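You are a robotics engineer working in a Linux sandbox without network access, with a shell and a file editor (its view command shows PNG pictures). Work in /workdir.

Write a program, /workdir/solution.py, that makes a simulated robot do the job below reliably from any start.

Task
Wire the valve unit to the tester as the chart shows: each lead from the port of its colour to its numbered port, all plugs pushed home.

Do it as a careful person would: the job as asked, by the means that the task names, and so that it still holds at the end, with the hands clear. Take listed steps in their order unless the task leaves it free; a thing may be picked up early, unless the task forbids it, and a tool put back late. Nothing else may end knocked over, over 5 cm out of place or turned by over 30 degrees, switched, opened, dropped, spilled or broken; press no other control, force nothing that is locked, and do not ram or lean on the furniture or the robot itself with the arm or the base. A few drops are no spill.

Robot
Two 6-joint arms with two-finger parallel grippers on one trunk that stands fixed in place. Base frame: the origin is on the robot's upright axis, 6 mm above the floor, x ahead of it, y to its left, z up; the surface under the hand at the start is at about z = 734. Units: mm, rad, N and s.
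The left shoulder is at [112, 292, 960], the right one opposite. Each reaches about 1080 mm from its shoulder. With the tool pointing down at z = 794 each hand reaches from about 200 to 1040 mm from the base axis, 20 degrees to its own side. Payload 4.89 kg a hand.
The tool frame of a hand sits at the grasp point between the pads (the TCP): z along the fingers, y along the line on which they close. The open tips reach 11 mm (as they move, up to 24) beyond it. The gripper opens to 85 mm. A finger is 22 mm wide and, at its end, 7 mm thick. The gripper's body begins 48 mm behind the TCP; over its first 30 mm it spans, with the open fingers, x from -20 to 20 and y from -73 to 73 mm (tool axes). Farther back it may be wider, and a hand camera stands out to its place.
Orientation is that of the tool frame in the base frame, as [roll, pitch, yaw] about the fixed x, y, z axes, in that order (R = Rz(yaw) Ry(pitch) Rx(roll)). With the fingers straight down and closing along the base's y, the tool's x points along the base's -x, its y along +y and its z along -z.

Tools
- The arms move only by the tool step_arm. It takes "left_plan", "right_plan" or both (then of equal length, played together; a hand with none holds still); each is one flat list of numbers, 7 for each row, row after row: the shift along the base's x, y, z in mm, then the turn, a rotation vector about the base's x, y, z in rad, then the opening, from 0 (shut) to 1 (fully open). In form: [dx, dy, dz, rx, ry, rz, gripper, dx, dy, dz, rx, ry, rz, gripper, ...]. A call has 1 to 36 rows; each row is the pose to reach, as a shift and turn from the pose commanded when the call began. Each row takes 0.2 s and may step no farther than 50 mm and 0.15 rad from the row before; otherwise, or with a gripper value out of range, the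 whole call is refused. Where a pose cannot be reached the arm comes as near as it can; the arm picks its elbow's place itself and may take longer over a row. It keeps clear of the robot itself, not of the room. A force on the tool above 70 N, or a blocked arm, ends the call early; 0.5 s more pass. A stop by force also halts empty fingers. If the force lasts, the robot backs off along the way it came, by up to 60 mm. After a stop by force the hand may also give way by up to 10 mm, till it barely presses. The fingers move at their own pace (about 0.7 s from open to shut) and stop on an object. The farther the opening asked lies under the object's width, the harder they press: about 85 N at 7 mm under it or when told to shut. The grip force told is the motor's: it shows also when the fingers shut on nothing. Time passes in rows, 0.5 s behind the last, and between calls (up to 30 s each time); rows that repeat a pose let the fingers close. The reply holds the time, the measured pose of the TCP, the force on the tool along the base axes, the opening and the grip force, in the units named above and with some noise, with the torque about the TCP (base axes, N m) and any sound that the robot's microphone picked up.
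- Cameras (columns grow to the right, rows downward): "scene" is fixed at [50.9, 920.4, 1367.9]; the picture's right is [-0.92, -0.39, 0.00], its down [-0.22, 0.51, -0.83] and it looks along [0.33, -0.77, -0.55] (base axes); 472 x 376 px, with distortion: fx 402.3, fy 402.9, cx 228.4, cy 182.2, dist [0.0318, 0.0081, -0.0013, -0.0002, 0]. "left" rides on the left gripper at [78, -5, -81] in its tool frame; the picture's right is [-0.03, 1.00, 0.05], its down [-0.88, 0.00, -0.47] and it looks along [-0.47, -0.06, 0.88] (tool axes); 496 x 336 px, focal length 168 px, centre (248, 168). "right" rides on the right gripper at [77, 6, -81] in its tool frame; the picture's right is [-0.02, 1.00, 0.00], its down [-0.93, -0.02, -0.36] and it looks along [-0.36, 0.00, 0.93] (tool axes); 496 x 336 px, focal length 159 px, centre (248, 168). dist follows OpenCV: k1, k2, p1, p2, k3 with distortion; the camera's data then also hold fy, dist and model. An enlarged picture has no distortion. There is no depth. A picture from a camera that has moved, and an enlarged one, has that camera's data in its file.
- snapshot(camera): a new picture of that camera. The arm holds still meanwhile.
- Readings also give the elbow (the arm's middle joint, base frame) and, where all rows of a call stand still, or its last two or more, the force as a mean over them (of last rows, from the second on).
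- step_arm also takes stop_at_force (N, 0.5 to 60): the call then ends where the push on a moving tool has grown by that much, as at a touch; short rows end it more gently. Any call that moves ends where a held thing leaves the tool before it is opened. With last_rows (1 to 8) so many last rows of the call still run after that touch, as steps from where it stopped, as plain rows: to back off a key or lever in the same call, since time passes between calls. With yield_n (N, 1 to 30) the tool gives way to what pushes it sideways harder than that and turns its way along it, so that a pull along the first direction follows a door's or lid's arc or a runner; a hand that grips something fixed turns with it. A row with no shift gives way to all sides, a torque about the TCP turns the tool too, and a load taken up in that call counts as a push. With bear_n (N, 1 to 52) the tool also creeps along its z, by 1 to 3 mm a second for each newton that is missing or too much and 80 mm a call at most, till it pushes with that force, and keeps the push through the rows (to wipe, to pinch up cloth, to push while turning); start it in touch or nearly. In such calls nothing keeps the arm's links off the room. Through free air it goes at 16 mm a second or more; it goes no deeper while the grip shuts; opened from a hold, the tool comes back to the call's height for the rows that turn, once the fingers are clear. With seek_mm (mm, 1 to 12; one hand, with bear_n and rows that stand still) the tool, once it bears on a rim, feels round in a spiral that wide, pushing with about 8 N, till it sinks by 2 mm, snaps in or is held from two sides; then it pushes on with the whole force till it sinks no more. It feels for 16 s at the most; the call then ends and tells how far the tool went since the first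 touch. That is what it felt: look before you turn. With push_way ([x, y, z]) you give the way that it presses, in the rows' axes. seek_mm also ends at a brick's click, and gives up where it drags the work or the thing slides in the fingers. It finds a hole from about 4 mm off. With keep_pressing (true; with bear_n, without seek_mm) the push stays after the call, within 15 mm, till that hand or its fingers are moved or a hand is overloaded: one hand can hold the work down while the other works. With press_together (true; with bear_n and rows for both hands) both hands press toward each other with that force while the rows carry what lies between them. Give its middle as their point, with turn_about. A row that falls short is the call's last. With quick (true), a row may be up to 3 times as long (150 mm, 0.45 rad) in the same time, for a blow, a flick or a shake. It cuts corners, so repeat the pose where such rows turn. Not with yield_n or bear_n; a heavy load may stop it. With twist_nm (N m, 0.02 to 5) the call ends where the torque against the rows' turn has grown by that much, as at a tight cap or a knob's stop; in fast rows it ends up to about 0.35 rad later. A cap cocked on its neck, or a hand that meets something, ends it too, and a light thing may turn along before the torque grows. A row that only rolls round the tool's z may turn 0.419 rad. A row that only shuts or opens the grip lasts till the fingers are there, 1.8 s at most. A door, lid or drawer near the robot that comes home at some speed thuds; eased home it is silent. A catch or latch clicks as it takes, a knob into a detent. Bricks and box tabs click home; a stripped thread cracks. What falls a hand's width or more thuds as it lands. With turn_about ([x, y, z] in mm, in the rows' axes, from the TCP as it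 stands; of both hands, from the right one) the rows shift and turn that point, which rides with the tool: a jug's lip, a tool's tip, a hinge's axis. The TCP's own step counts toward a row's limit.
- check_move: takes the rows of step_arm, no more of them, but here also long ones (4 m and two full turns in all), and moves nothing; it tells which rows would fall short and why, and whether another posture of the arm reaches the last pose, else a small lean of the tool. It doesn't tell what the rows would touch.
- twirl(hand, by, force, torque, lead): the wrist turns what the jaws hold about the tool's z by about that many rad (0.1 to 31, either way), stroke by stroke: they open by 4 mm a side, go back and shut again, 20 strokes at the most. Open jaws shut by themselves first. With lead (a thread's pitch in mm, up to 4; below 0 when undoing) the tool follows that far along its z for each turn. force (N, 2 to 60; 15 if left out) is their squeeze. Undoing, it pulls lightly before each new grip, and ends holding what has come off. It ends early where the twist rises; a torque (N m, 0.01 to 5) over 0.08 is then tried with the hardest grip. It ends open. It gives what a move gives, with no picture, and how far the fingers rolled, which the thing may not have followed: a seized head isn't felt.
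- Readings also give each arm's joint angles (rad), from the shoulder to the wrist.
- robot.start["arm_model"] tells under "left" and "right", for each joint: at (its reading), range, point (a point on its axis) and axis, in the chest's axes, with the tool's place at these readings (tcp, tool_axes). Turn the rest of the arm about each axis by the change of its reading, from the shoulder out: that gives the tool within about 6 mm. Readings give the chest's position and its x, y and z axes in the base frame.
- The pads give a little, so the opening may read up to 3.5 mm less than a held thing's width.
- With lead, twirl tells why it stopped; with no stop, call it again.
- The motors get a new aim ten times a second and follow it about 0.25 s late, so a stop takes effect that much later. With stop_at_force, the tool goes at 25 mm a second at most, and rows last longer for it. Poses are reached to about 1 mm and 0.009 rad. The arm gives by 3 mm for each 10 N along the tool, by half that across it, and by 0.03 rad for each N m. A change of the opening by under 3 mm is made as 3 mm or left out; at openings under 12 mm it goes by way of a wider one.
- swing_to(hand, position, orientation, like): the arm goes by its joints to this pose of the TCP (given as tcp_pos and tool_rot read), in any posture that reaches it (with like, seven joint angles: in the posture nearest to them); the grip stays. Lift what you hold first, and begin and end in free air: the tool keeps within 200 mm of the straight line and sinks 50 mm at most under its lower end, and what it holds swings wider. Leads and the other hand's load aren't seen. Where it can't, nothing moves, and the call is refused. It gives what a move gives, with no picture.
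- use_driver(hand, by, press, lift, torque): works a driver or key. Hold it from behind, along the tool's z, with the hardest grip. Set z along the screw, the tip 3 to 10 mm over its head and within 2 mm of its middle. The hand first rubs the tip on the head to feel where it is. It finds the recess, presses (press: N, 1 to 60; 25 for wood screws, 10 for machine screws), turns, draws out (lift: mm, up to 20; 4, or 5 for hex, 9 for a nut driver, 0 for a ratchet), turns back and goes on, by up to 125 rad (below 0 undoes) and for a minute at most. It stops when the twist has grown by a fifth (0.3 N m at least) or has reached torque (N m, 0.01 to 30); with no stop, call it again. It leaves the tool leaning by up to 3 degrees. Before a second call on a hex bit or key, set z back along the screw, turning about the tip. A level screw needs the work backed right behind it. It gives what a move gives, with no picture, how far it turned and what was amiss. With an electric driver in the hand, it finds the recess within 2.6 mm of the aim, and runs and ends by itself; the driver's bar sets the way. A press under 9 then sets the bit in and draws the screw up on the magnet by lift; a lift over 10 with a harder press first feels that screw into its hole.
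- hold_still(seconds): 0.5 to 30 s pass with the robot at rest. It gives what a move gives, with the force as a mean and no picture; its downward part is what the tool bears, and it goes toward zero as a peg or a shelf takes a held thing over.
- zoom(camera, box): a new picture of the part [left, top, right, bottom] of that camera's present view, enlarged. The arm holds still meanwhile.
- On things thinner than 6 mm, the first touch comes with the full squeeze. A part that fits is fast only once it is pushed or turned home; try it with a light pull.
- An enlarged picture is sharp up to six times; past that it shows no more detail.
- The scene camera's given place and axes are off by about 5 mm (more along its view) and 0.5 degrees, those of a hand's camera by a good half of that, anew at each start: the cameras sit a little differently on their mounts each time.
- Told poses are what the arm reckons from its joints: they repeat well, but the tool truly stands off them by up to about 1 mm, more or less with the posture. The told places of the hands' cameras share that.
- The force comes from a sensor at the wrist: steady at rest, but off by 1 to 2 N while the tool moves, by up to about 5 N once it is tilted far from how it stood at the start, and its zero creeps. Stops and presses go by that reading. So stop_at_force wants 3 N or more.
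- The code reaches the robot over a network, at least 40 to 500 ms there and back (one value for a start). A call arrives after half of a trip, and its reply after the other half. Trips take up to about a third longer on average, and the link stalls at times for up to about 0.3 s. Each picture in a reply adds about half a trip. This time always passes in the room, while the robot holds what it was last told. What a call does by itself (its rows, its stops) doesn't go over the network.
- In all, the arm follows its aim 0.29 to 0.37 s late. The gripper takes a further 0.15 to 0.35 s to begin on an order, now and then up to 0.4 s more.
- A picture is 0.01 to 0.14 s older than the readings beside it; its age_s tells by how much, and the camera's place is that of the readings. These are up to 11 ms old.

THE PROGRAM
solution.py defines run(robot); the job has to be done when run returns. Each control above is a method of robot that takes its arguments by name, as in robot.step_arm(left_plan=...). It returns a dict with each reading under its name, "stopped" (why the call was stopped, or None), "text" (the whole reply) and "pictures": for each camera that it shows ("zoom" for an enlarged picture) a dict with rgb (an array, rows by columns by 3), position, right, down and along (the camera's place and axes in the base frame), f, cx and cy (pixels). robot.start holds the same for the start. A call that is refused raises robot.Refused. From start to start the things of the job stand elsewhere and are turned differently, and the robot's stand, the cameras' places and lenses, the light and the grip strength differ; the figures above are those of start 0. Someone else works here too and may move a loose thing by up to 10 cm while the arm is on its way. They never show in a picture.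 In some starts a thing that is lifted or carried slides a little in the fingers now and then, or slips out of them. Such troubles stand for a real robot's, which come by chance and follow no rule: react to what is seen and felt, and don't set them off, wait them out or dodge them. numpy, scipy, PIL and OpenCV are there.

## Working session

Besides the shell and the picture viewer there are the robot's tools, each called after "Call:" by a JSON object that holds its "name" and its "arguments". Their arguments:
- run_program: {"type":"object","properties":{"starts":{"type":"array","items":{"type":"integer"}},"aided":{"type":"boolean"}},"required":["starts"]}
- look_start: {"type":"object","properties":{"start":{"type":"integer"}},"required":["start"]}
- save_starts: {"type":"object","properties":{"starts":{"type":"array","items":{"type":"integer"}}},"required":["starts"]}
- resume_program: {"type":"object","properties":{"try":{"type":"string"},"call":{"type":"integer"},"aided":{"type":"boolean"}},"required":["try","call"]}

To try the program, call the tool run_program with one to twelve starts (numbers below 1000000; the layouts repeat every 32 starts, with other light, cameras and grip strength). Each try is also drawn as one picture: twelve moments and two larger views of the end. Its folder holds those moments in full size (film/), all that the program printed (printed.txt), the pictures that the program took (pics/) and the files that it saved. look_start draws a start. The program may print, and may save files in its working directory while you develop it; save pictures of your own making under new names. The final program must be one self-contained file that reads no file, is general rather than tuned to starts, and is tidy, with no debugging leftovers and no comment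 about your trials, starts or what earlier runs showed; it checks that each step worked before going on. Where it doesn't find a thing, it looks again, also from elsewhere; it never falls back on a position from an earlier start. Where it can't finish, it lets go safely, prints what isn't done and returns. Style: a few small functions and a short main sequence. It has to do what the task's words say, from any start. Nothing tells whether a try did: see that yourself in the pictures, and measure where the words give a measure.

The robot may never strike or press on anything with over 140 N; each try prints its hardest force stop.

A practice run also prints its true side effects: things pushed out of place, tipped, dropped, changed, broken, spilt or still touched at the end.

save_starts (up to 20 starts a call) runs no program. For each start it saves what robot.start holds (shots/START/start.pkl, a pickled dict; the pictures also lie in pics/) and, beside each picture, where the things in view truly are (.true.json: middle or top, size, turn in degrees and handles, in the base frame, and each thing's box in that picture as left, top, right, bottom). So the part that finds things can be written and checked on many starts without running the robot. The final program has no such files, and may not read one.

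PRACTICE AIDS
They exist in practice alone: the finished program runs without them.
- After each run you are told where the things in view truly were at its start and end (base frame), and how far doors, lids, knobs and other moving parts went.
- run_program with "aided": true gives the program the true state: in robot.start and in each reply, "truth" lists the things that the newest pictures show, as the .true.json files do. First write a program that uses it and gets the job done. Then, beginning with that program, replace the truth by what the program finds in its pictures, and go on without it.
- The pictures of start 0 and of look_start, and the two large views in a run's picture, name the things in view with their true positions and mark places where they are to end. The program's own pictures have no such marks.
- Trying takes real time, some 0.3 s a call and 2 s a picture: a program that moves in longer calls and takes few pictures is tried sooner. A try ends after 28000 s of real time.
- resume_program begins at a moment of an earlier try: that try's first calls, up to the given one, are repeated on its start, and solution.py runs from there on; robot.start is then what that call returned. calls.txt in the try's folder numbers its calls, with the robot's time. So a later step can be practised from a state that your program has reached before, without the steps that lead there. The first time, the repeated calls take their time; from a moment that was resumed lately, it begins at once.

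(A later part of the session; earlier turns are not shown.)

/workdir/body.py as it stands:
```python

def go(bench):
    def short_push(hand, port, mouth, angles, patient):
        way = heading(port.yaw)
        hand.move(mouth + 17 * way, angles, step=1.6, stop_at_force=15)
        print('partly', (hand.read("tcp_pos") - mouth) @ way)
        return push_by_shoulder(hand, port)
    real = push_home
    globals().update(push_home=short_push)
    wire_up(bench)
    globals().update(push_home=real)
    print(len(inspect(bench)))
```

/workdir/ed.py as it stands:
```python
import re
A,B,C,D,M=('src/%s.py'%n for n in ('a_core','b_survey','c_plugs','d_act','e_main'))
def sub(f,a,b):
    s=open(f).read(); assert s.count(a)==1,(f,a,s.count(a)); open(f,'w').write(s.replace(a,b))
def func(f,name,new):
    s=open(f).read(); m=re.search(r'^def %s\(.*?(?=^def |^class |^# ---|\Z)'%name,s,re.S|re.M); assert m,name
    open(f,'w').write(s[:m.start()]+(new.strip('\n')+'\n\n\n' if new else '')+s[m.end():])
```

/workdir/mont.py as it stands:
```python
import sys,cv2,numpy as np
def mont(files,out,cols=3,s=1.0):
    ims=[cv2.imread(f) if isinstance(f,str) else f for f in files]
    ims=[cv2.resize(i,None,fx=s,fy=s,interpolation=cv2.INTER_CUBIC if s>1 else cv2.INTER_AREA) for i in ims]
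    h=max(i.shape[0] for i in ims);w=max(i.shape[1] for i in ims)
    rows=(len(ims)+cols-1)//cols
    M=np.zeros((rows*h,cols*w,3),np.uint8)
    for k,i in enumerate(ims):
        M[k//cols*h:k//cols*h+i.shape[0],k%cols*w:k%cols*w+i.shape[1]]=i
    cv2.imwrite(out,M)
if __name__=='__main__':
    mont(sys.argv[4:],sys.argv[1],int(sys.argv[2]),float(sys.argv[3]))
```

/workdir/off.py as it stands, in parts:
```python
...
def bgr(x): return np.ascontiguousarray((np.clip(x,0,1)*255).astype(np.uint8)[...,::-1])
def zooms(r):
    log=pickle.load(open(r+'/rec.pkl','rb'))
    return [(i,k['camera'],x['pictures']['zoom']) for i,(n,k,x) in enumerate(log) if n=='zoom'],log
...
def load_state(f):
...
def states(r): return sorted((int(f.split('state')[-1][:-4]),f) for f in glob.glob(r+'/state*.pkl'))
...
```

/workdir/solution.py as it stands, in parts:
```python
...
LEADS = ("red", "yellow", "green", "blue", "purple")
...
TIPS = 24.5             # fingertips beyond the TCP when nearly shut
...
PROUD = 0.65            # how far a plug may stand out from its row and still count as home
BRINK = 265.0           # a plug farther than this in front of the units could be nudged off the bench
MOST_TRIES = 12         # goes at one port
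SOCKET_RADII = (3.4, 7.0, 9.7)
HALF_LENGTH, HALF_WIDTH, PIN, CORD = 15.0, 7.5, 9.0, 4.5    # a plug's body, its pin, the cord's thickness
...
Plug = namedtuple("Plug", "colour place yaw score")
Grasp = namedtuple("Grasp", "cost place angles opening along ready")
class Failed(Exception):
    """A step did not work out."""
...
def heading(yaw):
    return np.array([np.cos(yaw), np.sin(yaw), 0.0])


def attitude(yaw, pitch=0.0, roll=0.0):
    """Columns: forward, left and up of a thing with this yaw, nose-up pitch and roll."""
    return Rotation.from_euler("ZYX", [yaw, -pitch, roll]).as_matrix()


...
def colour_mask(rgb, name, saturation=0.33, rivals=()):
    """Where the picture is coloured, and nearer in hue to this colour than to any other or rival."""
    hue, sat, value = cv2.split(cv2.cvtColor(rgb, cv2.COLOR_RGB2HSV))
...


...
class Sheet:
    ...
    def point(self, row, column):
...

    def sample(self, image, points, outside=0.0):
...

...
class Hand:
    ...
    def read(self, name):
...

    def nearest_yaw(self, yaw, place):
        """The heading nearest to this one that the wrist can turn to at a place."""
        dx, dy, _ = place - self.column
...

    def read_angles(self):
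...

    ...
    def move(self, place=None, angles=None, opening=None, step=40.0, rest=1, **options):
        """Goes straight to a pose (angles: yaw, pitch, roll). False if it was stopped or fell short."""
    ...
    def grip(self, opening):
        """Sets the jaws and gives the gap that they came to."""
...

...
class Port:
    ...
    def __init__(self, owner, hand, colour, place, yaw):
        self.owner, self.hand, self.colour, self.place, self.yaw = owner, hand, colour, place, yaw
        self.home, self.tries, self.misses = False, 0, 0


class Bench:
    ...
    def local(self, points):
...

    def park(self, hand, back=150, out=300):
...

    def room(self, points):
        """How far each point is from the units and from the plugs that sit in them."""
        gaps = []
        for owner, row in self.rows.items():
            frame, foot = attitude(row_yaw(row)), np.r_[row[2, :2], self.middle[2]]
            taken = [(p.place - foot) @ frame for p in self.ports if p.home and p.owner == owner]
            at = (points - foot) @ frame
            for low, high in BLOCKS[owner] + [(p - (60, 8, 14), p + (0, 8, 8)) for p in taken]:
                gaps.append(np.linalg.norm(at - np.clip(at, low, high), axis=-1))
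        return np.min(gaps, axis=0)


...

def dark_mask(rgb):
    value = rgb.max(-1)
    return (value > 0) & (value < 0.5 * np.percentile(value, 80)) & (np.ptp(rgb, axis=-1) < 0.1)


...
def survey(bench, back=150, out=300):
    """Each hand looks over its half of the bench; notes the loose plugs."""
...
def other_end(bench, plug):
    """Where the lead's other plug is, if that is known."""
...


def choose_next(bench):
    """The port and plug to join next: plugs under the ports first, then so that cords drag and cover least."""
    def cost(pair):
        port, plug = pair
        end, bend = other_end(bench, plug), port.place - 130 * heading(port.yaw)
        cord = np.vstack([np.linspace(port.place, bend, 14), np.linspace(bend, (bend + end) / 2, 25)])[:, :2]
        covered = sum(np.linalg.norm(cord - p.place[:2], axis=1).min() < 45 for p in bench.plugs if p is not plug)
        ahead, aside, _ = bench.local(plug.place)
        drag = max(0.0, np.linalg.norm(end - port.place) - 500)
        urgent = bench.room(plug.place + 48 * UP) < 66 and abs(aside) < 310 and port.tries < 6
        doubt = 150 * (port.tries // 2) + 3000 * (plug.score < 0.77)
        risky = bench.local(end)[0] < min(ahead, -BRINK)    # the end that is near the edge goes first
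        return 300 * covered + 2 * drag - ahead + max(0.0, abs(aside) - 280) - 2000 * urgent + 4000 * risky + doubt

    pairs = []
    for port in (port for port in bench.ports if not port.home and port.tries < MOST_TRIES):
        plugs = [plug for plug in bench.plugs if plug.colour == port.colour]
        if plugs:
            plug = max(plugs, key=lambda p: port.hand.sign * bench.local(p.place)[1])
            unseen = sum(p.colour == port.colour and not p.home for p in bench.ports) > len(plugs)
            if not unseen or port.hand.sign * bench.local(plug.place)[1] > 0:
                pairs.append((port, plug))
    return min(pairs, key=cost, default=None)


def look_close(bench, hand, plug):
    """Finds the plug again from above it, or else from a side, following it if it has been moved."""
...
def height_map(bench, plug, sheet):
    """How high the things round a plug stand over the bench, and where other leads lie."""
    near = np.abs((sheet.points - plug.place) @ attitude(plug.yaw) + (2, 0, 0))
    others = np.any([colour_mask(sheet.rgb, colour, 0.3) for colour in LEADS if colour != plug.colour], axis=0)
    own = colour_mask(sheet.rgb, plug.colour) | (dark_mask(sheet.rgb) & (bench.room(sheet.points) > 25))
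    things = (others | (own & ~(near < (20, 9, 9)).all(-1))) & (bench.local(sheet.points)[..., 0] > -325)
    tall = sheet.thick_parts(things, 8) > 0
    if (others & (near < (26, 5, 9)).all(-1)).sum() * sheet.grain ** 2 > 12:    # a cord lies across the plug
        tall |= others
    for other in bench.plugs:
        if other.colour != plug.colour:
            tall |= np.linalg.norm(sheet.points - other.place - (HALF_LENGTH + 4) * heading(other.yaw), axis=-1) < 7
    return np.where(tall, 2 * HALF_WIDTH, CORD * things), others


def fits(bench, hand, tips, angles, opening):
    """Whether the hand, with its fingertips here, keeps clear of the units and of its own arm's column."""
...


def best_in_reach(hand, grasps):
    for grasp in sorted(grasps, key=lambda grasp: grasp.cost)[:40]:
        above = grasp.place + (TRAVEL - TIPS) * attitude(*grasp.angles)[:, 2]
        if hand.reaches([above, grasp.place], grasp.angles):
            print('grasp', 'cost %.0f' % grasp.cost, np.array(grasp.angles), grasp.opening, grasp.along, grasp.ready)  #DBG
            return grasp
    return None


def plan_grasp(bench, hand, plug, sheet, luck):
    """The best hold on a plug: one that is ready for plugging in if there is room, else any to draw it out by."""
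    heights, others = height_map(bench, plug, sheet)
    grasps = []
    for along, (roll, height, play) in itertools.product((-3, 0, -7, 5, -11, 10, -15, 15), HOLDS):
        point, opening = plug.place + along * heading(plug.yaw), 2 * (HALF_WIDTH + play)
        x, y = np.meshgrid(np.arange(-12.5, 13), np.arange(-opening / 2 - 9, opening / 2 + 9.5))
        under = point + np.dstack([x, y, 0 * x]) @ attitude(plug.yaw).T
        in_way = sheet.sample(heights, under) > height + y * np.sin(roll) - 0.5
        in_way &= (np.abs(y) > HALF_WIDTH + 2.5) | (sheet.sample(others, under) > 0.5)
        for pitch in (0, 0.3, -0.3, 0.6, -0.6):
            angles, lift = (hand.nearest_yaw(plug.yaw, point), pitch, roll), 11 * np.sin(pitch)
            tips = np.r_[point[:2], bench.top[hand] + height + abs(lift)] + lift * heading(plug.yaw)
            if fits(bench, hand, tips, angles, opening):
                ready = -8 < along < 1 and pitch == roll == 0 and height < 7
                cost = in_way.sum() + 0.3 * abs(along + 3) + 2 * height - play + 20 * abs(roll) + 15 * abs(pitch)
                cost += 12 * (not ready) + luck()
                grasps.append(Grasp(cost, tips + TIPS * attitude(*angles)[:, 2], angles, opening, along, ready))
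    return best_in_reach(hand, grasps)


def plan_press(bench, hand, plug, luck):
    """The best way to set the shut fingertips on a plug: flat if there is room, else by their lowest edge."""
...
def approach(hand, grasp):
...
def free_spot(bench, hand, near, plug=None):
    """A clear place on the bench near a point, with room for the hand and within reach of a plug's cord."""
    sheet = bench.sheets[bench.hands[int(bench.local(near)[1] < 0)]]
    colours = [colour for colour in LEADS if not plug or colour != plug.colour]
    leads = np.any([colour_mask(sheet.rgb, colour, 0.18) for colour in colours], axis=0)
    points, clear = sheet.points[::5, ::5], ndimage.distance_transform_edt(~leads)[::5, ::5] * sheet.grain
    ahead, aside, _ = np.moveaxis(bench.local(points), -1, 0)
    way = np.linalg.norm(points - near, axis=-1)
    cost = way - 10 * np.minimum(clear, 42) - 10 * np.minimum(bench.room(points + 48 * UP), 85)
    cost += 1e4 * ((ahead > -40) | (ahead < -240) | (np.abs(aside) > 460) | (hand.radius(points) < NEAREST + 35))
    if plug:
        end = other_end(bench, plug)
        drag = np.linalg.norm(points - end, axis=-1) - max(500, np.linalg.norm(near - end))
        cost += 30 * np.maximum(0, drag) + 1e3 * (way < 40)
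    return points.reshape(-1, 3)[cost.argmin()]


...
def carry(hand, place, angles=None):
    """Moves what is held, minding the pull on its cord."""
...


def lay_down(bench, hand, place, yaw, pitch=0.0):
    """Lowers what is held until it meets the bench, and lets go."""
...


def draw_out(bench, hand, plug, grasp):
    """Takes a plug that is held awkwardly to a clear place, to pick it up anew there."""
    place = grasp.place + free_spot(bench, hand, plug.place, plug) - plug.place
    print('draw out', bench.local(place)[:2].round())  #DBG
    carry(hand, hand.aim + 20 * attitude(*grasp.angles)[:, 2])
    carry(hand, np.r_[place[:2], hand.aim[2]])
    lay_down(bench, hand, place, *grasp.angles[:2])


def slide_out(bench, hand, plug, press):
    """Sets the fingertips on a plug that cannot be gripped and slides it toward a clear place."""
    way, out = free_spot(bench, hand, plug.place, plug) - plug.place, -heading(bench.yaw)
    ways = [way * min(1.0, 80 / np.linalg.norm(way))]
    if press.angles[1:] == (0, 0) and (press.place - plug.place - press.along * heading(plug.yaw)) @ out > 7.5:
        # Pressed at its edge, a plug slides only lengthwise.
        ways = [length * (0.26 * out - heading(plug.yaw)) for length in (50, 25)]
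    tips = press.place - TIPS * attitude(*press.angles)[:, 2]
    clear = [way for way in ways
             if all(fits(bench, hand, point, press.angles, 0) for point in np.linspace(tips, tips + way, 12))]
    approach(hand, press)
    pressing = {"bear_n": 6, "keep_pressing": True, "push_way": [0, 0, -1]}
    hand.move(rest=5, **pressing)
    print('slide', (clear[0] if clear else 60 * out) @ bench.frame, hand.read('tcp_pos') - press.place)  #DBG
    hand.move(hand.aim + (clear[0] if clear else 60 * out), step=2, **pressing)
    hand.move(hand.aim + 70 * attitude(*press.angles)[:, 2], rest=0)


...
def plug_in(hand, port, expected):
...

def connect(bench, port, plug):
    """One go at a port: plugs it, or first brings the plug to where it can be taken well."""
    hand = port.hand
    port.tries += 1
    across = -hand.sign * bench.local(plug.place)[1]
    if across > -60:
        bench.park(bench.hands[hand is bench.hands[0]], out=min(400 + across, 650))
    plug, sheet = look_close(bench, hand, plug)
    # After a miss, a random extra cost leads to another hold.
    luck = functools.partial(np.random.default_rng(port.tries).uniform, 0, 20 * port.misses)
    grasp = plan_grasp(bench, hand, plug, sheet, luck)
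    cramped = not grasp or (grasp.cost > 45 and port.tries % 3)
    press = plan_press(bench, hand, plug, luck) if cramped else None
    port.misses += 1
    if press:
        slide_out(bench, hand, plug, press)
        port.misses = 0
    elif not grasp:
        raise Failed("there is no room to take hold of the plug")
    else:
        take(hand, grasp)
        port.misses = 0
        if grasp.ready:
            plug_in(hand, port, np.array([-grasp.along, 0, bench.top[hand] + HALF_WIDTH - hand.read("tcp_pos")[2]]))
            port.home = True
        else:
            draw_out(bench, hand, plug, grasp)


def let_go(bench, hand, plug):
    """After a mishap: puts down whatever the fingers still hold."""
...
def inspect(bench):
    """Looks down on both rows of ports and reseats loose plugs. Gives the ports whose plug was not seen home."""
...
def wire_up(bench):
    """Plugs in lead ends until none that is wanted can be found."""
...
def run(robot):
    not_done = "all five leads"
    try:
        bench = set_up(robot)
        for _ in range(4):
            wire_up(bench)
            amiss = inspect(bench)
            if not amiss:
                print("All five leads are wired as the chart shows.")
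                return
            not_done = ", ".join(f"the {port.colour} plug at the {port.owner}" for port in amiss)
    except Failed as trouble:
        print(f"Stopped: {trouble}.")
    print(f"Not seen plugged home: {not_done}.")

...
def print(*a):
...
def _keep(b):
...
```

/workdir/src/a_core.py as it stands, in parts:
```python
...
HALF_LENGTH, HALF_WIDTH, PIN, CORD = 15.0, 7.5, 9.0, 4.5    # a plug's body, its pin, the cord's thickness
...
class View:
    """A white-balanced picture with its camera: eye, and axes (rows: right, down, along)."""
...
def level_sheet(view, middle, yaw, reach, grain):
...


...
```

View /workdir/y54.png

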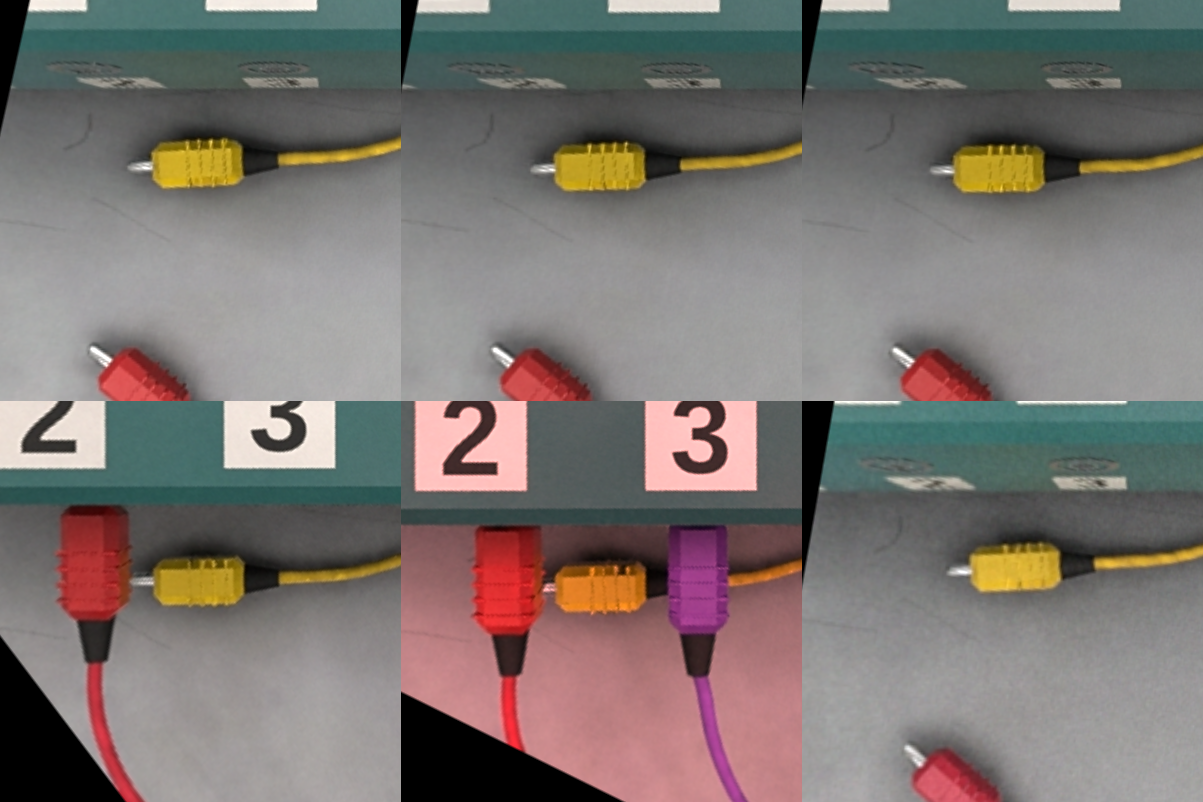

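```bash
cd /workdir && cat mkres.py; cat lg.py; python3 - <<'EOF'
from off import *
ims=[]
r='runs/030_start54'
Zs,log=zooms(r)
for n in (64,452):
    b=load_state(r+'/state%d.pkl'%n); row=[]
    for h,(i,c,p) in zip(b.hands,[z for z in Zs if z[0]<=n][-2:]):
        v=View(p,h.gains,h.shift,h.turn)
        middle = b.middle + b.frame @ (-160, h.sign * 270, HALF_WIDTH)
        row.append(bgr(level_sheet(v, middle, b.yaw, (240, 390), 1.0).rgb[::-1,::-1]*1.4))
    ims.append(np.hstack(row))
cv2.imwrite('s54.png',np.vstack(ims))
EOF
```

```text
# mkres.py state.pkl body.py : builds a solution.py that resumes with a saved state; body defines go(bench)
import sys,glob,base64
src=''.join(open(f).read() for f in sorted(glob.glob('src/[a-e]_*.py')))
src+='''
import pickle,base64
def run(robot):
    d=pickle.loads(base64.b64decode(%r)); b=Bench.__new__(Bench); b.hands=[]
    for h in d['hands']:
        H=Hand.__new__(Hand); vars(H).update(h); H.robot=robot; b.hands.append(H)
    r=robot.hold_still(seconds=0.5)
    for H in b.hands: H.reply=r
    b.ports=[]
    for p in d['ports']:
        P=Port(*[None]*5); vars(P).update(p); P.hand=b.hands[p['hand']=='right']; b.ports.append(P)
    b.top=dict(zip(b.hands,d['top'])); b.sheets={}; b.plugs=[]
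    for k in ('yaw','frame','middle','rows'): setattr(b,k,d[k])
    go(b)
'''%base64.b64encode(open(sys.argv[1],'rb').read())
open('solution.py','w').write(src+open(sys.argv[2]).read()+open('src/dev.py').read())
import re,sys
# one token for uneventful goes, detail for the others
for r in sys.argv[1:]:
    if r=='-a': continue
    t=''.join(l for l in open(r+'/log.txt') if not l.startswith('  #'))
    t=re.sub(r'Traceback.*\n(?= *\w*Error: dev)','',t,flags=re.S); t=re.sub(r'np.float\d*|array','',t); t=re.sub(r'(\d\.\d\d)\d*',r'\1',t); t=re.sub(r' +',' ',t).replace('[ ','[').replace(' ]',']')
    t=re.sub(r'The \w+ plug for the [\w ]+ needs another go','FAIL',t)
    ins=re.findall(r'^inspect (\w) (\S+) (\S+) (\S+)',t,re.M); t=re.sub(r'^inspect.*\n','',t,flags=re.M)
    parts=t.split('== next '); print('\n###',r,'; '.join(l for l in parts[0].split('\n') if not l.startswith(('bench','chart','yellow red purple blue green red blue yellow green purple'))))
    for p in parts[1:]:
        L=p.strip().split('\n'); head=L[0].split(']')[0]+']'; body=L[1:]
        tail=[l for l in body if l.startswith(('All five','Not plugged'))]; body=[l for l in body if l not in tail]
        held=[l for l in body if l.startswith('held')]
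        calm=len(held)==1 and 'snap' in body[-1] and '-a' not in sys.argv and all(l.split()[0] in('grasp','gap','held','push') for l in body)
        if calm:
            o=[float(x) for x in held[0].split('off [')[1].split(']')[0].split()]
            calm=abs(o[0])<3 and abs(o[2])<3.5 and abs(o[3])<.12
        if calm: print('ok:'+head.split()[0]+head.split()[1][0]+body[-1].split()[1],end=' ')
        else: print('\n '+head,'; '.join(body))
        if tail: print(tail[0][:60])
    if ins: print(' inspect x%d last:'%(len(ins)//10),' '.join('%s/%s'%(i[1],i[3]) for i in ins[-10:]))
```

View /workdir/s54.png

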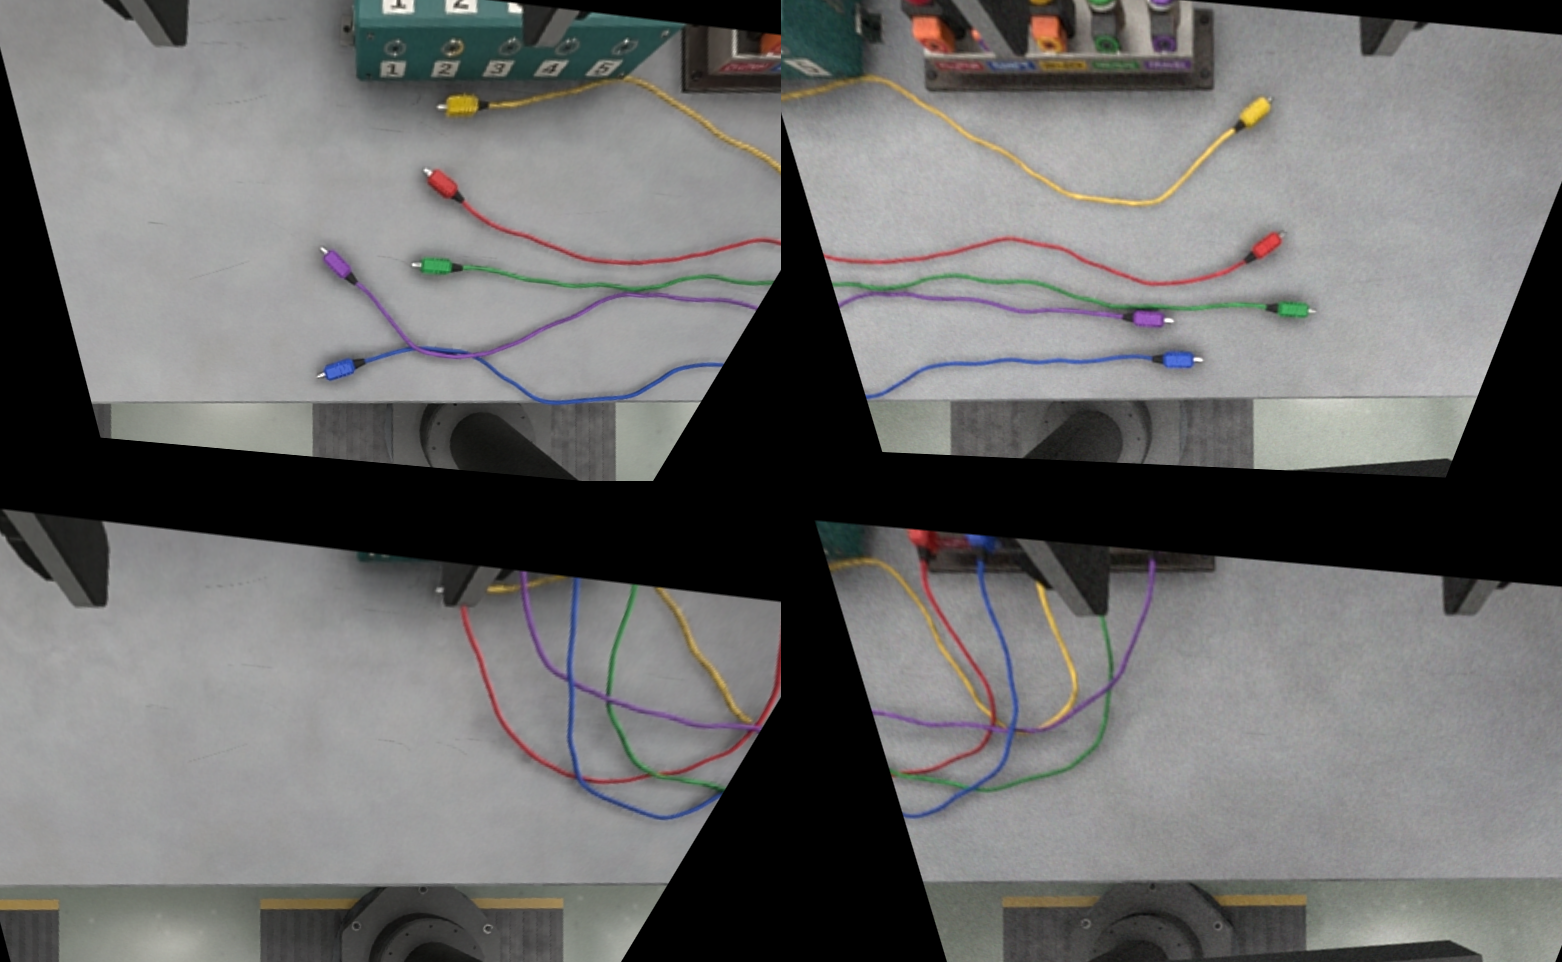

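```bash
cd /workdir && cp -r src src_bak5 && python3 - <<'EOF'
from ed import *
sub(C,'''def dark_mask(rgb):''','''def other_leads(rgb, colour, saturation):
    return np.any([colour_mask(rgb, other, saturation) for other in LEADS if other != colour], axis=0)


def dark_mask(rgb):''')
sub(D,'''    others = np.any([colour_mask(sheet.rgb, colour, 0.3) for colour in LEADS if colour != plug.colour], axis=0)
''','''    others = other_leads(sheet.rgb, plug.colour, 0.3)
''')
sub(D,'''    colours = [colour for colour in LEADS if not plug or colour != plug.colour]
    leads = np.any([colour_mask(sheet.rgb, colour, 0.18) for colour in colours], axis=0)
''','''    leads = other_leads(sheet.rgb, plug and plug.colour, 0.18)
''')
sub(D,'''def best_in_reach(hand, grasps):''','''def poses_over(bench, hand, point, yaw, roll, height, opening):
    """The TCP's places and angles that have room with the fingertips at this height over a point."""
    for pitch in (0, 0.3, -0.3, 0.6, -0.6):
        angles, lift = (hand.nearest_yaw(yaw, point), pitch, roll), 11 * np.sin(pitch)
        tips = np.r_[point[:2], bench.top[hand] + height + abs(lift)] + lift * heading(yaw)
        if fits(bench, hand, tips, angles, opening):
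            yield tips + TIPS * attitude(*angles)[:, 2], angles


def best_in_reach(hand, grasps):''')
sub(D,'''        for pitch in (0, 0.3, -0.3, 0.6, -0.6):
            angles, lift = (hand.nearest_yaw(plug.yaw, point), pitch, roll), 11 * np.sin(pitch)
            tips = np.r_[point[:2], bench.top[hand] + height + abs(lift)] + lift * heading(plug.yaw)
            if fits(bench, hand, tips, angles, opening):
                ready = -8 < along < 1 and pitch == roll == 0 and height < 7
                cost = in_way.sum() + 0.3 * abs(along + 3) + 2 * height - play + 20 * abs(roll) + 15 * abs(pitch)
                cost += 12 * (not ready) + luck()
                grasps.append(Grasp(cost, tips + TIPS * attitude(*angles)[:, 2], angles, opening, along, ready))
    return best_in_reach(hand, grasps)
''','''        for place, angles in poses_over(bench, hand, point, plug.yaw, roll, height, opening):
            ready = -8 < along < 1 and angles[1:] == (0, 0) and height < 7
            cost = in_way.sum() + 0.3 * abs(along + 3) + 2 * height - play + 20 * abs(roll) + 15 * abs(angles[1])
            grasps.append(Grasp(cost + 12 * (not ready) + luck(), place, angles, opening, along, ready))
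    return best_in_reach(hand, grasps)


def plan_tug(bench, hand, plug, luck):
    """The best hold on a bare, straight stretch of a plug's cord, as near to the plug as there is room."""
    grasps = []
    for sheet in bench.sheets.values():
        cord = sheet.points[colour_mask(sheet.rgb, plug.colour) & (bench.local(sheet.points)[..., 0] > -EDGE)]
        clear = ndimage.distance_transform_edt(~other_leads(sheet.rgb, plug.colour, 0.18)) * sheet.grain
        for near, gap in zip(cord[::25], sheet.sample(clear, cord[::25])):
            stretch = cord[np.linalg.norm(cord - near, axis=1) < 16]
            line = (((stretch - stretch.mean(0)) @ (1, 1j, 0)) ** 2).mean()
            cost = 0.2 * np.linalg.norm(near - plug.place) - 4 * min(gap, 25)
            for yaw in np.angle(line) / 2 + np.array([0, np.pi]) if abs(line) > 65 else ():
                for place, angles in poses_over(bench, hand, stretch.mean(0), yaw, 0, 0.5, 20):
                    grasps.append(Grasp(cost + 15 * abs(angles[1]) + luck(), place, angles, 20, 0, False))
    return best_in_reach(hand, grasps)
''')
sub(D,'[..., 0] > -325)','[..., 0] > -EDGE)')
sub(A,'''BRINK = 265.0           # a plug farther than this in front of the units could be nudged off the bench
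''','''EDGE = 325.0            # about how far the bench top reaches in front of the units
''')
sub(C,'min(ahead, -BRINK)','min(ahead, 60 - EDGE)')
func(D,'take','''
def take(hand, grasp, width=2 * HALF_WIDTH):
    approach(hand, grasp)
    gap = hand.grip(0)
    print('gap', gap)  #DBG
    if not width - 4 < gap < width + 2.5:
        raise Failed("the fingers did not get a clean hold")
''')
func(D,'draw_out','''
def draw_out(bench, hand, grasp, place):
    """Takes what is held to a place, low over the bench, and leaves it there."""
    print('draw out', bench.local(place)[:2].round())  #DBG
    carry(hand, hand.aim + 20 * attitude(*grasp.angles)[:, 2])
    carry(hand, np.r_[place[:2], hand.aim[2]])
    lay_down(bench, hand, place, *grasp.angles[:2])


def tug_out(bench, hand, plug, tug):
    """Draws a plug that cannot be got at toward the open bench by its cord."""
    held, aside = bench.local(tug.place)[1], bench.local(plug.place)[1]
    near = bench.middle + bench.frame @ (-EDGE / 2, held + np.clip(held - aside, -100, 100), 0)
    place = free_spot(bench, hand, near, plug)
    print('tug', bench.local(tug.place)[:2].round())  #DBG
    bench.make_way(hand, [tug.place, place])
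    take(hand, tug, CORD)
    draw_out(bench, hand, tug, place)
''')
sub(D,'''    hand.move(hand.aim + 70 * attitude(*press.angles)[:, 2], rest=0)
''','''    sunk = press.place[2] - hand.read("tcp_pos")[2]
    hand.move(hand.aim + 70 * attitude(*press.angles)[:, 2], rest=0)
    if sunk > HALF_WIDTH:
        raise Failed("the fingertips slid off the plug")
''')
func(D,'connect','''
def connect(bench, port, plug):
    """One go at a port: plugs it, or first brings the plug to where it can be taken well."""
    hand = port.hand
    bench.make_way(hand, [plug.place])
    plug, sheet = look_close(bench, hand, plug)
    grasp = plan_grasp(bench, hand, plug, sheet, port.luck)
    cramped = not grasp or (grasp.cost > 45 and port.tries % 3)
    press = cramped and plan_press(bench, hand, plug, port.luck)
    tug = cramped and (port.misses % 2 or not press) and plan_tug(bench, hand, plug, port.luck)
    if tug:
        tug_out(bench, hand, plug, tug)
    elif press:
        slide_out(bench, hand, plug, press)
    elif not grasp:
        raise Failed("there is no room to take hold of the plug")
    elif not grasp.ready:
        take(hand, grasp)
        draw_out(bench, hand, grasp, grasp.place + free_spot(bench, hand, plug.place, plug) - plug.place)
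    else:
        take(hand, grasp)
        port.misses = 0
        plug_in(hand, port, np.array([-grasp.along, 0, bench.top[hand] + HALF_WIDTH - hand.read("tcp_pos")[2]]))
        port.home = True
''')
sub(B,'''        self.home, self.tries, self.misses = False, 0, 0
''','''        self.home, self.tries, self.misses, self.dice = False, 0, 0, np.random.default_rng(0)

    def luck(self):
        """A random extra cost that leads to another hold after a miss."""
        return self.dice.uniform(0, 30 * self.misses)
''')
sub(B,'''    def room(self, points):''','''    def make_way(self, hand, points):
        """Parks the other hand farther out if this one has to go near its side."""
        across = max(-hand.sign * self.local(point)[1] for point in points)
        if across > -60:
            self.park(self.hands[hand is self.hands[0]], out=min(400 + across, 650))

    def room(self, points):''')
sub(M,'''        try:
            connect(bench, port, plug)
''','''        port.tries += 1
        try:
            connect(bench, port, plug)
            port.misses = 0
''')
EOF
cat > body_y.py <<'EOF'

def go(bench):
    global MOST_TRIES
    for p in bench.ports:
        if not (p.colour=='yellow' and p.owner=='tester'): p.tries=99
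        else: p.tries=0
    wire_up(bench)
EOF
python3 mkres.py runs/030_start54/state64.pkl body_y.py && python3 -m py_compile solution.py
```

```text
(no output)
```

Call:
{"name": "resume_program", "arguments": {"try": "030_start54", "call": 64}}

```text
start 54: the program ran to its end; ended at 245 s after 92 calls; force stops 0; side effects: none; picture: runs/031_start54/film.png
truly, at the start (base frame, mm): red test lead middle [404.0, -90.0, 734.0]; red test plug middle [498.0, 198.0, 739.0], turned -74.0 degrees; red test plug middle [393.0, -389.0, 739.0], turned -84.0 degrees; blue test lead middle [295.0, 15.0, 734.0]; blue test plug middle [316.0, 315.0, 739.0], turned 152.0 degrees; blue test plug middle [283.0, -294.0, 739.0], turned -79.0 degrees; yellow test lead middle [519.0, -116.0, 734.0]; yellow test plug middle [572.0, 175.0, 739.0], turned -59.0 degrees; yellow test plug middle [526.0, -387.0, 739.0], turned -71.0 degrees; green test lead middle [368.0, -99.0, 734.0]; green test plug middle [414.0, 212.0, 739.0], turned -139.0 degrees; green test plug middle [324.0, -411.0, 739.0], turned -46.0 degrees; purple test lead middle [350.0, 39.0, 735.0]; purple test plug middle [426.0, 308.0, 739.0], turned -172.0 degrees; purple test plug middle [325.0, -268.0, 739.0], turned -56.0 degrees; lead chart middle [836.0, 2.0, 884.0], turned -89.0 degrees
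truly, at the end (base frame, mm): red test lead middle [404.0, -90.0, 734.0]; red test plug middle [498.0, 198.0, 739.0], turned -84.0 degrees; red test plug middle [393.0, -389.0, 739.0], turned -83.0 degrees; blue test lead middle [295.0, 15.0, 734.0]; blue test plug middle [316.0, 315.0, 739.0], turned 152.0 degrees; blue test plug middle [283.0, -294.0, 739.0], turned -79.0 degrees; yellow test lead middle [480.0, 6.0, 743.0]; yellow test plug middle [591.0, 239.0, 787.0], turned 4.0 degrees; yellow test plug middle [495.0, -303.0, 739.0], turned 173.0 degrees; green test lead middle [368.0, -99.0, 734.0]; green test plug middle [414.0, 212.0, 739.0], turned -139.0 degrees; green test plug middle [324.0, -411.0, 739.0], turned -46.0 degrees; purple test lead middle [350.0, 39.0, 735.0]; purple test plug middle [426.0, 308.0, 739.0], turned -172.0 degrees; purple test plug middle [325.0, -268.0, 739.0], turned -56.0 degrees; lead chart middle [836.0, 2.0, 884.0], turned -89.0 degrees
```

```bash
cd /workdir && python3 lg.py runs/031_start54 | cut -c1-300; awk '/^tug/{n++} n==1' runs/031_start54/log.txt | head -16 | cut -c1-200; cat > sheets.py <<'EOF'
from off import *
r=sys.argv[1]
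ims=[]
Zs,log=zooms(r)
for n,f in states(r)[int(sys.argv[2]):int(sys.argv[3])]:
    b=load_state(f); row=[]
    for h,(i,c,p) in zip(b.hands,[z for z in Zs if z[0]<=n][-2:]):
        v=View(p,h.gains,h.shift,h.turn)
        middle = b.middle + b.frame @ (-160, h.sign * 230, HALF_WIDTH)
        row.append(bgr(level_sheet(v, middle, b.yaw, (210, 230), 1.4).rgb[::-1,::-1]*1.4))
    ims.append(np.hstack(row))
if len(ims)%2: ims.append(0*ims[0])
cv2.imwrite('sheets.png',np.vstack([np.hstack(ims[i:i+2]) for i in range(0,len(ims),2)]))
EOF
python3 sheets.py runs/031_start54 0 6
```

```text
### runs/031_start54 

 t yellow #5 [-21. 198.] grasp cost 0 [-0.07 0. 0.] 0 0 False; slide [-60.07 -36.24 0.] [0.37 -0.06 -1.33]; FAIL: the fingertips slid off the plug.

 t yellow #21 [-22. 197.] grasp cost 4 [-0.07 0. 0.] 0 0 False; grasp cost -60 [1.02 0. 0.] 20 0 False; tug [-6. 14.]; gap 3.2; draw out [-120. -70.]

 t yellow #41 [-53. 103.] grasp cost 14 [0.73 0.3 0.] 25.0 -3 False; gap 14.8; draw out [-95. 100.]
ok:ty24 
tug [-6. 14.]
  #26 F 127.8 r [399.0, -489.3, 1031.9] [3.14, -0.078, 3.07] [0.1, 0.2, -0.4] 84.8 0.0  
  #27 F 129.9 l [577.1, -17.3, 871.4] [-3.138, 0.002, -2.121] [-0.6, -0.5, -0.4] 20.3 0.1  
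  #28 F 131.4 l [577.4, -17.2, 786.0] [3.14, 0.0, -2.128] [-0.2, 0.0, -0.3] 20.3 0.1  
  #29 F6 134.3 l [577.7, -17.6, 756.7] [3.14, 0.0, -2.128] [-0.6, -0.2, 0.4] 20.3 0.0  
  #30 F 135.9 l [577.7, -17.6, 756.7] [3.14, 0.0, -2.128] [-0.5, -0.2, 0.3] 3.2 22.2  
gap 3.2
draw out [-120.  -70.]
  #31 F10 137.6 l [578.0, -16.2, 775.8] [3.14, 0.0, -2.128] [0.3, 1.1, -3.6] 3.2 22.2  
  #32 F10 144.2 l [457.2, -92.4, 776.3] [3.14, 0.0, -2.128] [0.0, 0.3, -0.3] 3.2 21.8  
  #33 F10 145.1 l [457.3, -92.3, 776.3] [3.14, 0.0, -2.119] [-0.4, -0.2, -0.4] 3.2 22.1  
  #34 F4 147.1 l [457.2, -92.6, 758.8] [3.14, 0.002, -2.119] [-0.5, -0.5, 1.1] 3.2 22.0  
  #35 F 148.6 l [457.2, -92.6, 758.7] [3.14, 0.002, -2.119] [-0.2, -0.4, 0.4] 15.1 0.1  
  #36 F 149.9 l [457.7, -92.9, 872.4] [-3.142, 0.0, -2.119] [-0.5, 0.3, -0.1] 15.1 0.0  
  #37 F 153.2 l [453.9, 278.3, 1032.1] [-3.138, -0.082, 3.07] [-0.6, -0.7, -0.1] 85.1 0.2  
  #38 F 154.6 l [454.0, 278.2, 1032.1] [-3.138, -0.082, 3.07] [-0.1, -0.5, 0.2] 85.1 0.0  
```

View /workdir/sheets.png

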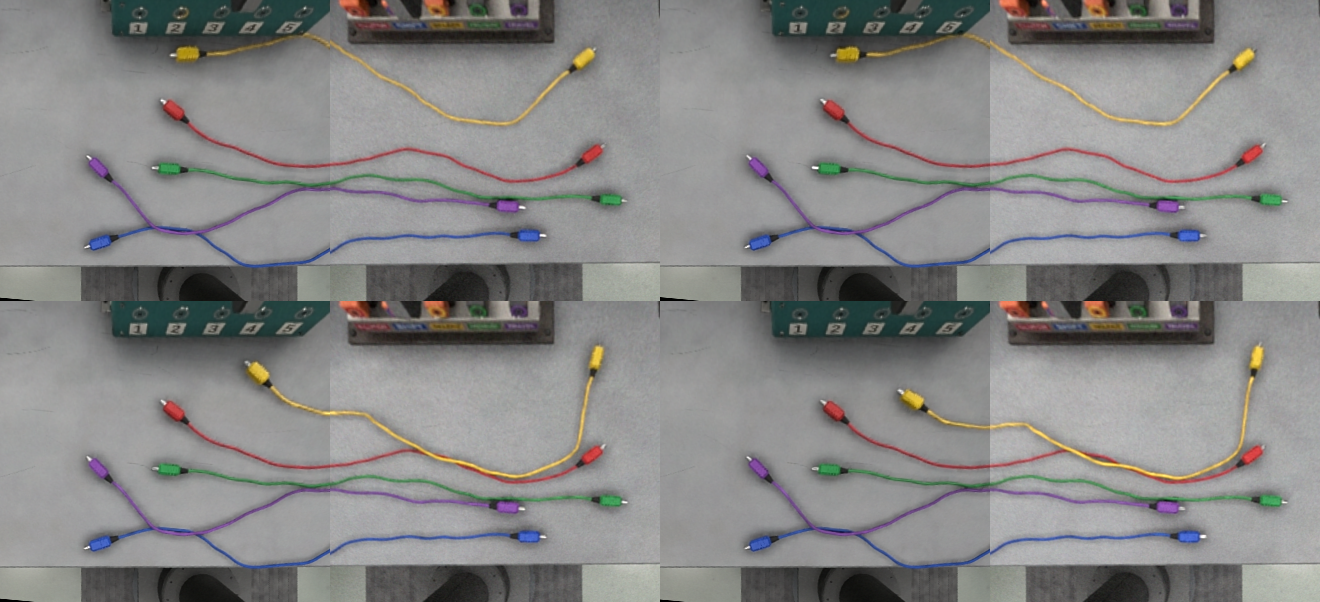

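```bash
cd /workdir && python3 - <<'EOF'
from ed import *
sub(C,'''def choose_next(bench):''','''def see_cord(bench, sheet, colour):
    """The points of a lead on the bench top in front of the units."""
    points = sheet.points[colour_mask(sheet.rgb, colour)]
    return points[np.abs(bench.local(points)[:, 0] + EDGE / 2) < EDGE / 2]


def guess_plug(bench, port):
    """Stands in for a plug that is out of sight: the point of its cord farthest from the lead's other end."""
    guess = Plug(port.colour, port.place, 0.0, 0.0)
    cord = np.vstack([see_cord(bench, sheet, port.colour) for sheet in bench.sheets.values()])
    end = other_end(bench, guess)
    return guess._replace(place=max(cord, key=lambda point: np.linalg.norm(point - end), default=port.place))


def choose_next(bench):''')
sub(D,'''        cord = sheet.points[colour_mask(sheet.rgb, plug.colour) & (bench.local(sheet.points)[..., 0] > -EDGE)]
''','''        cord = see_cord(bench, sheet, plug.colour)
''')
func(D,'tug_out','''
def tug_out(bench, port, plug):
    """Draws a plug toward the open bench by its cord. False if there is no room to take the cord."""
    hand, tug = port.hand, plan_tug(bench, port.hand, plug, port.luck)
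    if not tug:
        return False
    held, aside = bench.local(tug.place)[1], bench.local(plug.place)[1]
    near = bench.middle + bench.frame @ (-EDGE / 2, held + np.clip(held - aside, -100, 100), 0)
    place = free_spot(bench, hand, near, plug)
    print('tug', bench.local(plug.place)[:2].round(), bench.local(tug.place)[:2].round())  #DBG
    bench.make_way(hand, [tug.place, place])
    take(hand, tug, CORD)
    draw_out(bench, hand, tug, place)
    return True
''')
sub(D,'''def slide_out(bench, hand, plug, press):
    """Sets the fingertips on a plug that cannot be gripped and slides it toward a clear place."""
''','''def slide_out(bench, port, plug):
    """Sets the fingertips on a plug and slides it toward a clear place. False if there is no room for that."""
    hand, press = port.hand, plan_press(bench, port.hand, plug, port.luck)
    if not press:
        return False
''')
func(D,'connect','''
def connect(bench, port, plug):
    """Plugs a port, or first brings the plug to where it can be taken well."""
    hand = port.hand
    bench.make_way(hand, [plug.place])
    plug, sheet = look_close(bench, hand, plug)
    grasp = plan_grasp(bench, hand, plug, sheet, port.luck)
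    if not grasp or (grasp.cost > 45 and port.tries % 3):
        remedies = (tug_out, slide_out) if port.misses % 2 else (slide_out, tug_out)
        if any(remedy(bench, port, plug) for remedy in remedies):
            return
    if not grasp:
        raise Failed("there is no room to take hold of the plug")
    take(hand, grasp)
    if grasp.ready:
        port.misses = 0
        plug_in(hand, port, np.array([-grasp.along, 0, bench.top[hand] + HALF_WIDTH - hand.read("tcp_pos")[2]]))
        port.home = True
    else:
        draw_out(bench, hand, grasp, grasp.place + free_spot(bench, hand, plug.place, plug) - plug.place)
''')
sub(C,'3000 * (plug.score < 0.77)','3000 * (plug.score < PLAIN)')
sub(A,'''MOST_TRIES =''','''PLAIN = 0.77            # how well a plug in plain sight matches its outline, at least
MOST_TRIES =''')
func(M,'wire_up','''
def attempt(action, bench, port, plug):
    """One go at a port; the hand ends empty and parked, however it went."""
    port.tries += 1
    print('== next', port.owner[0], port.colour, '#%d' % bench.hands[0].robot.n, bench.local(plug.place)[:2].round(), ' '.join('%s(%d,%d|%.2f)' % (p.colour[0], *bench.local(p.place)[:2], p.score) for p in bench.plugs))  #DBG
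    _keep(bench)  #DBG
    try:
        action(bench, port, plug)
        port.misses = 0
    except Failed as trouble:
        print(f"The {port.colour} plug for the {port.owner} needs another go: {trouble}.")
        port.misses += 1
        let_go(bench, port.hand, plug)
    bench.park(port.hand)


def wire_up(bench):
    """Plugs in lead ends until none that is wanted can be found."""
    while not all(port.home for port in bench.ports):
        for back, out in ((150, 300), (90, 220), (230, 380)):
            survey(bench, back, out)
            pair = choose_next(bench)
            if pair:
                attempt(connect, bench, *pair)
                break
        else:
            return


def fetch_lost(bench):
    """Draws plugs that are hidden or hang over the bench's edge back by their cords."""
    for port in (port for port in bench.ports if not port.home):
        survey(bench)
        if not any(plug.colour == port.colour and plug.score > PLAIN for plug in bench.plugs):
            attempt(tug_out, bench, port, guess_plug(bench, port))
            port.tries = min(port.tries, MOST_TRIES // 2)
''')
sub(M,'''for port in amiss)
''','''for port in amiss)
            fetch_lost(bench)
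''')
EOF
cat runs/028_start20/printed.txt; wc -l runs/028_start20/calls.txt; ls runs/030_start20/state*
cat > body_lost.py <<'EOF'

def go(bench):
    for h in bench.hands: h.aim, h.angles, h.opening = h.read("tcp_pos"), h.read_angles(), 85.0
    for p in bench.ports:
        p.home = not (p.colour=='blue' and p.owner!='tester'); p.tries=0
    for _ in range(3):
        fetch_lost(bench)
        wire_up(bench)
        if not inspect(bench):
            print('All five'); return
EOF
python3 mkres.py $(ls runs/030_start20/state*| head -1) body_lost.py && python3 -m py_compile solution.py; tail -4 runs/028_start20/calls.txt
```

```text
The blue plug for the valve unit needs another go: the plug is no longer where it was seen.
Not seen plugged home: the blue plug at the valve unit.
414 runs/028_start20/calls.txt
runs/030_start20/state109.pkl
runs/030_start20/state127.pkl
runs/030_start20/state153.pkl
runs/030_start20/state178.pkl
runs/030_start20/state204.pkl
runs/030_start20/state229.pkl
runs/030_start20/state255.pkl
runs/030_start20/state273.pkl
runs/030_start20/state298.pkl
runs/030_start20/state323.pkl
runs/030_start20/state348.pkl
runs/030_start20/state64.pkl
runs/030_start20/state82.pkl
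411 874.7 s step_arm
412 877.4 s step_arm
413 877.8 s zoom
414 881.2 s step_arm
```

Call:
{"name": "resume_program", "arguments": {"try": "028_start20", "call": 414}}

```text
start 20: the program ran to its end; ended at 1172 s after 148 calls; force stops 0; side effects: none; picture: runs/032_start20/film.png
truly, at the start (base frame, mm): red test lead middle [481.0, 45.0, 749.0]; red test plug middle [540.0, 355.0, 753.0], turned 49.0 degrees; red test plug middle [466.0, -266.0, 753.0], turned 66.0 degrees; blue test lead middle [350.0, 50.0, 749.0]; blue test plug middle [357.0, 347.0, 753.0], turned -105.0 degrees; blue test plug middle [265.0, -246.0, 753.0], turned -99.0 degrees; yellow test lead middle [412.0, -117.0, 749.0]; yellow test plug middle [542.0, 135.0, 754.0], turned -154.0 degrees; yellow test plug middle [373.0, -415.0, 753.0], turned -62.0 degrees; green test lead middle [360.0, -119.0, 750.0]; green test plug middle [420.0, 134.0, 754.0], turned -141.0 degrees; green test plug middle [272.0, -385.0, 753.0], turned -123.0 degrees; purple test lead middle [487.0, -5.0, 749.0]; purple test plug middle [437.0, 293.0, 753.0], turned -127.0 degrees; purple test plug middle [529.0, -312.0, 753.0], turned -44.0 degrees; lead chart middle [860.0, -18.0, 910.0], turned -94.0 degrees
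truly, at the end (base frame, mm): red test lead middle [448.0, 23.0, 767.0]; red test plug middle [590.0, 198.0, 802.0], turned -18.0 degrees; red test plug middle [577.0, -92.0, 802.0], turned 114.0 degrees; blue test lead middle [340.0, 1.0, 720.0]; blue test plug middle [585.0, 97.0, 802.0], turned -138.0 degrees; yellow test lead middle [467.0, 18.0, 767.0]; yellow test plug middle [592.0, 247.0, 802.0], turned 87.0 degrees; yellow test plug middle [573.0, -192.0, 802.0], turned 170.0 degrees; green test lead middle [428.0, -80.0, 767.0]; green test plug middle [583.0, 48.0, 802.0], turned 9.0 degrees; green test plug middle [571.0, -242.0, 802.0], turned 86.0 degrees; purple test lead middle [480.0, -44.0, 765.0]; purple test plug middle [587.0, 147.0, 802.0], turned 6.0 degrees; purple test plug middle [568.0, -292.0, 802.0], turned 159.0 degrees
```

```bash
cd /workdir && python3 lg.py runs/032_start20 | cut -c1-300; awk '/^tug/{n++} n==1' runs/032_start20/log.txt | head -12 | cut -c1-220; python3 sheets.py runs/032_start20 0 4
```

```text
### runs/032_start20 

 v blue #5 [-325. 186.] grasp cost -91 [-0.38 0. 0.] 20 0 False; tug [-325. 186.] [-310. 145.]; gap 1.7; draw out [-195. 130.]

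 v blue #30 [-336. -153.] FAIL: the plug is no longer where it was seen.

 v blue #50 [-338. -156.] FAIL: the plug is no longer where it was seen.

 v blue #80 [-325. 17.] grasp cost -90 [2.83 0. 0.] 20 0 False; tug [-325. 17.] [-293. 28.]; gap 0.0; FAIL: the fingers did not get a clean hold.

 v blue #114 [-325. 17.] grasp cost -84 [3.09 -0.6 0.] 20 0 False; tug [-325. 17.] [-309. 30.]; gap 1.2; draw out [-230. 90.]
 inspect x3 last: -0.5/0.52 -0.2/0.57 -0.0/0.51 0.2/0.31 -0.2/0.41 -0.5/0.48 0.5/0.11 -0.2/0.56 -0.5/0.49 -0.2/0.50
tug [-325.  186.] [-310.  145.]
  #7 F 892.1 l [463.5, 528.7, 1045.4] [-3.142, -0.082, 3.103] [0.0, -1.1, -1.1] 85.3 0.0  
  #8 F 895.8 r [286.2, 135.2, 886.0] [-3.134, 0.0, 2.758] [-0.7, -0.6, 0.0] 19.7 0.0  
  #9 F 897.6 r [287.2, 135.5, 800.3] [-3.142, 0.0, 2.758] [-0.3, -0.1, -0.2] 19.7 0.1  
  #10 F6 900.9 r [287.1, 134.7, 770.8] [-3.142, 0.0, 2.758] [0.2, -0.7, 0.1] 19.7 0.1  
  #11 F 903.0 r [287.2, 134.7, 771.0] [-3.142, 0.0, 2.758] [0.2, -0.7, 0.5] 1.7 69.8  
gap 1.7
draw out [-195.  130.]
  #12 F10 905.0 r [287.5, 134.7, 791.1] [-3.142, 0.0, 2.758] [0.5, 0.1, -1.2] 1.7 69.6  
  #13 F10 911.0 r [401.3, 115.8, 790.5] [-3.142, 0.0, 2.758] [-0.4, -0.1, 0.0] 1.7 69.2  
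  #14 F10 912.2 r [401.3, 115.8, 790.5] [-3.142, 0.0, 2.758] [-0.5, 0.1, -0.1] 1.7 69.6  
  #15 F4 914.5 r [401.2, 116.0, 772.6] [-3.142, 0.0, 2.758] [-0.4, -0.4, 1.0] 1.7 69.9  
```

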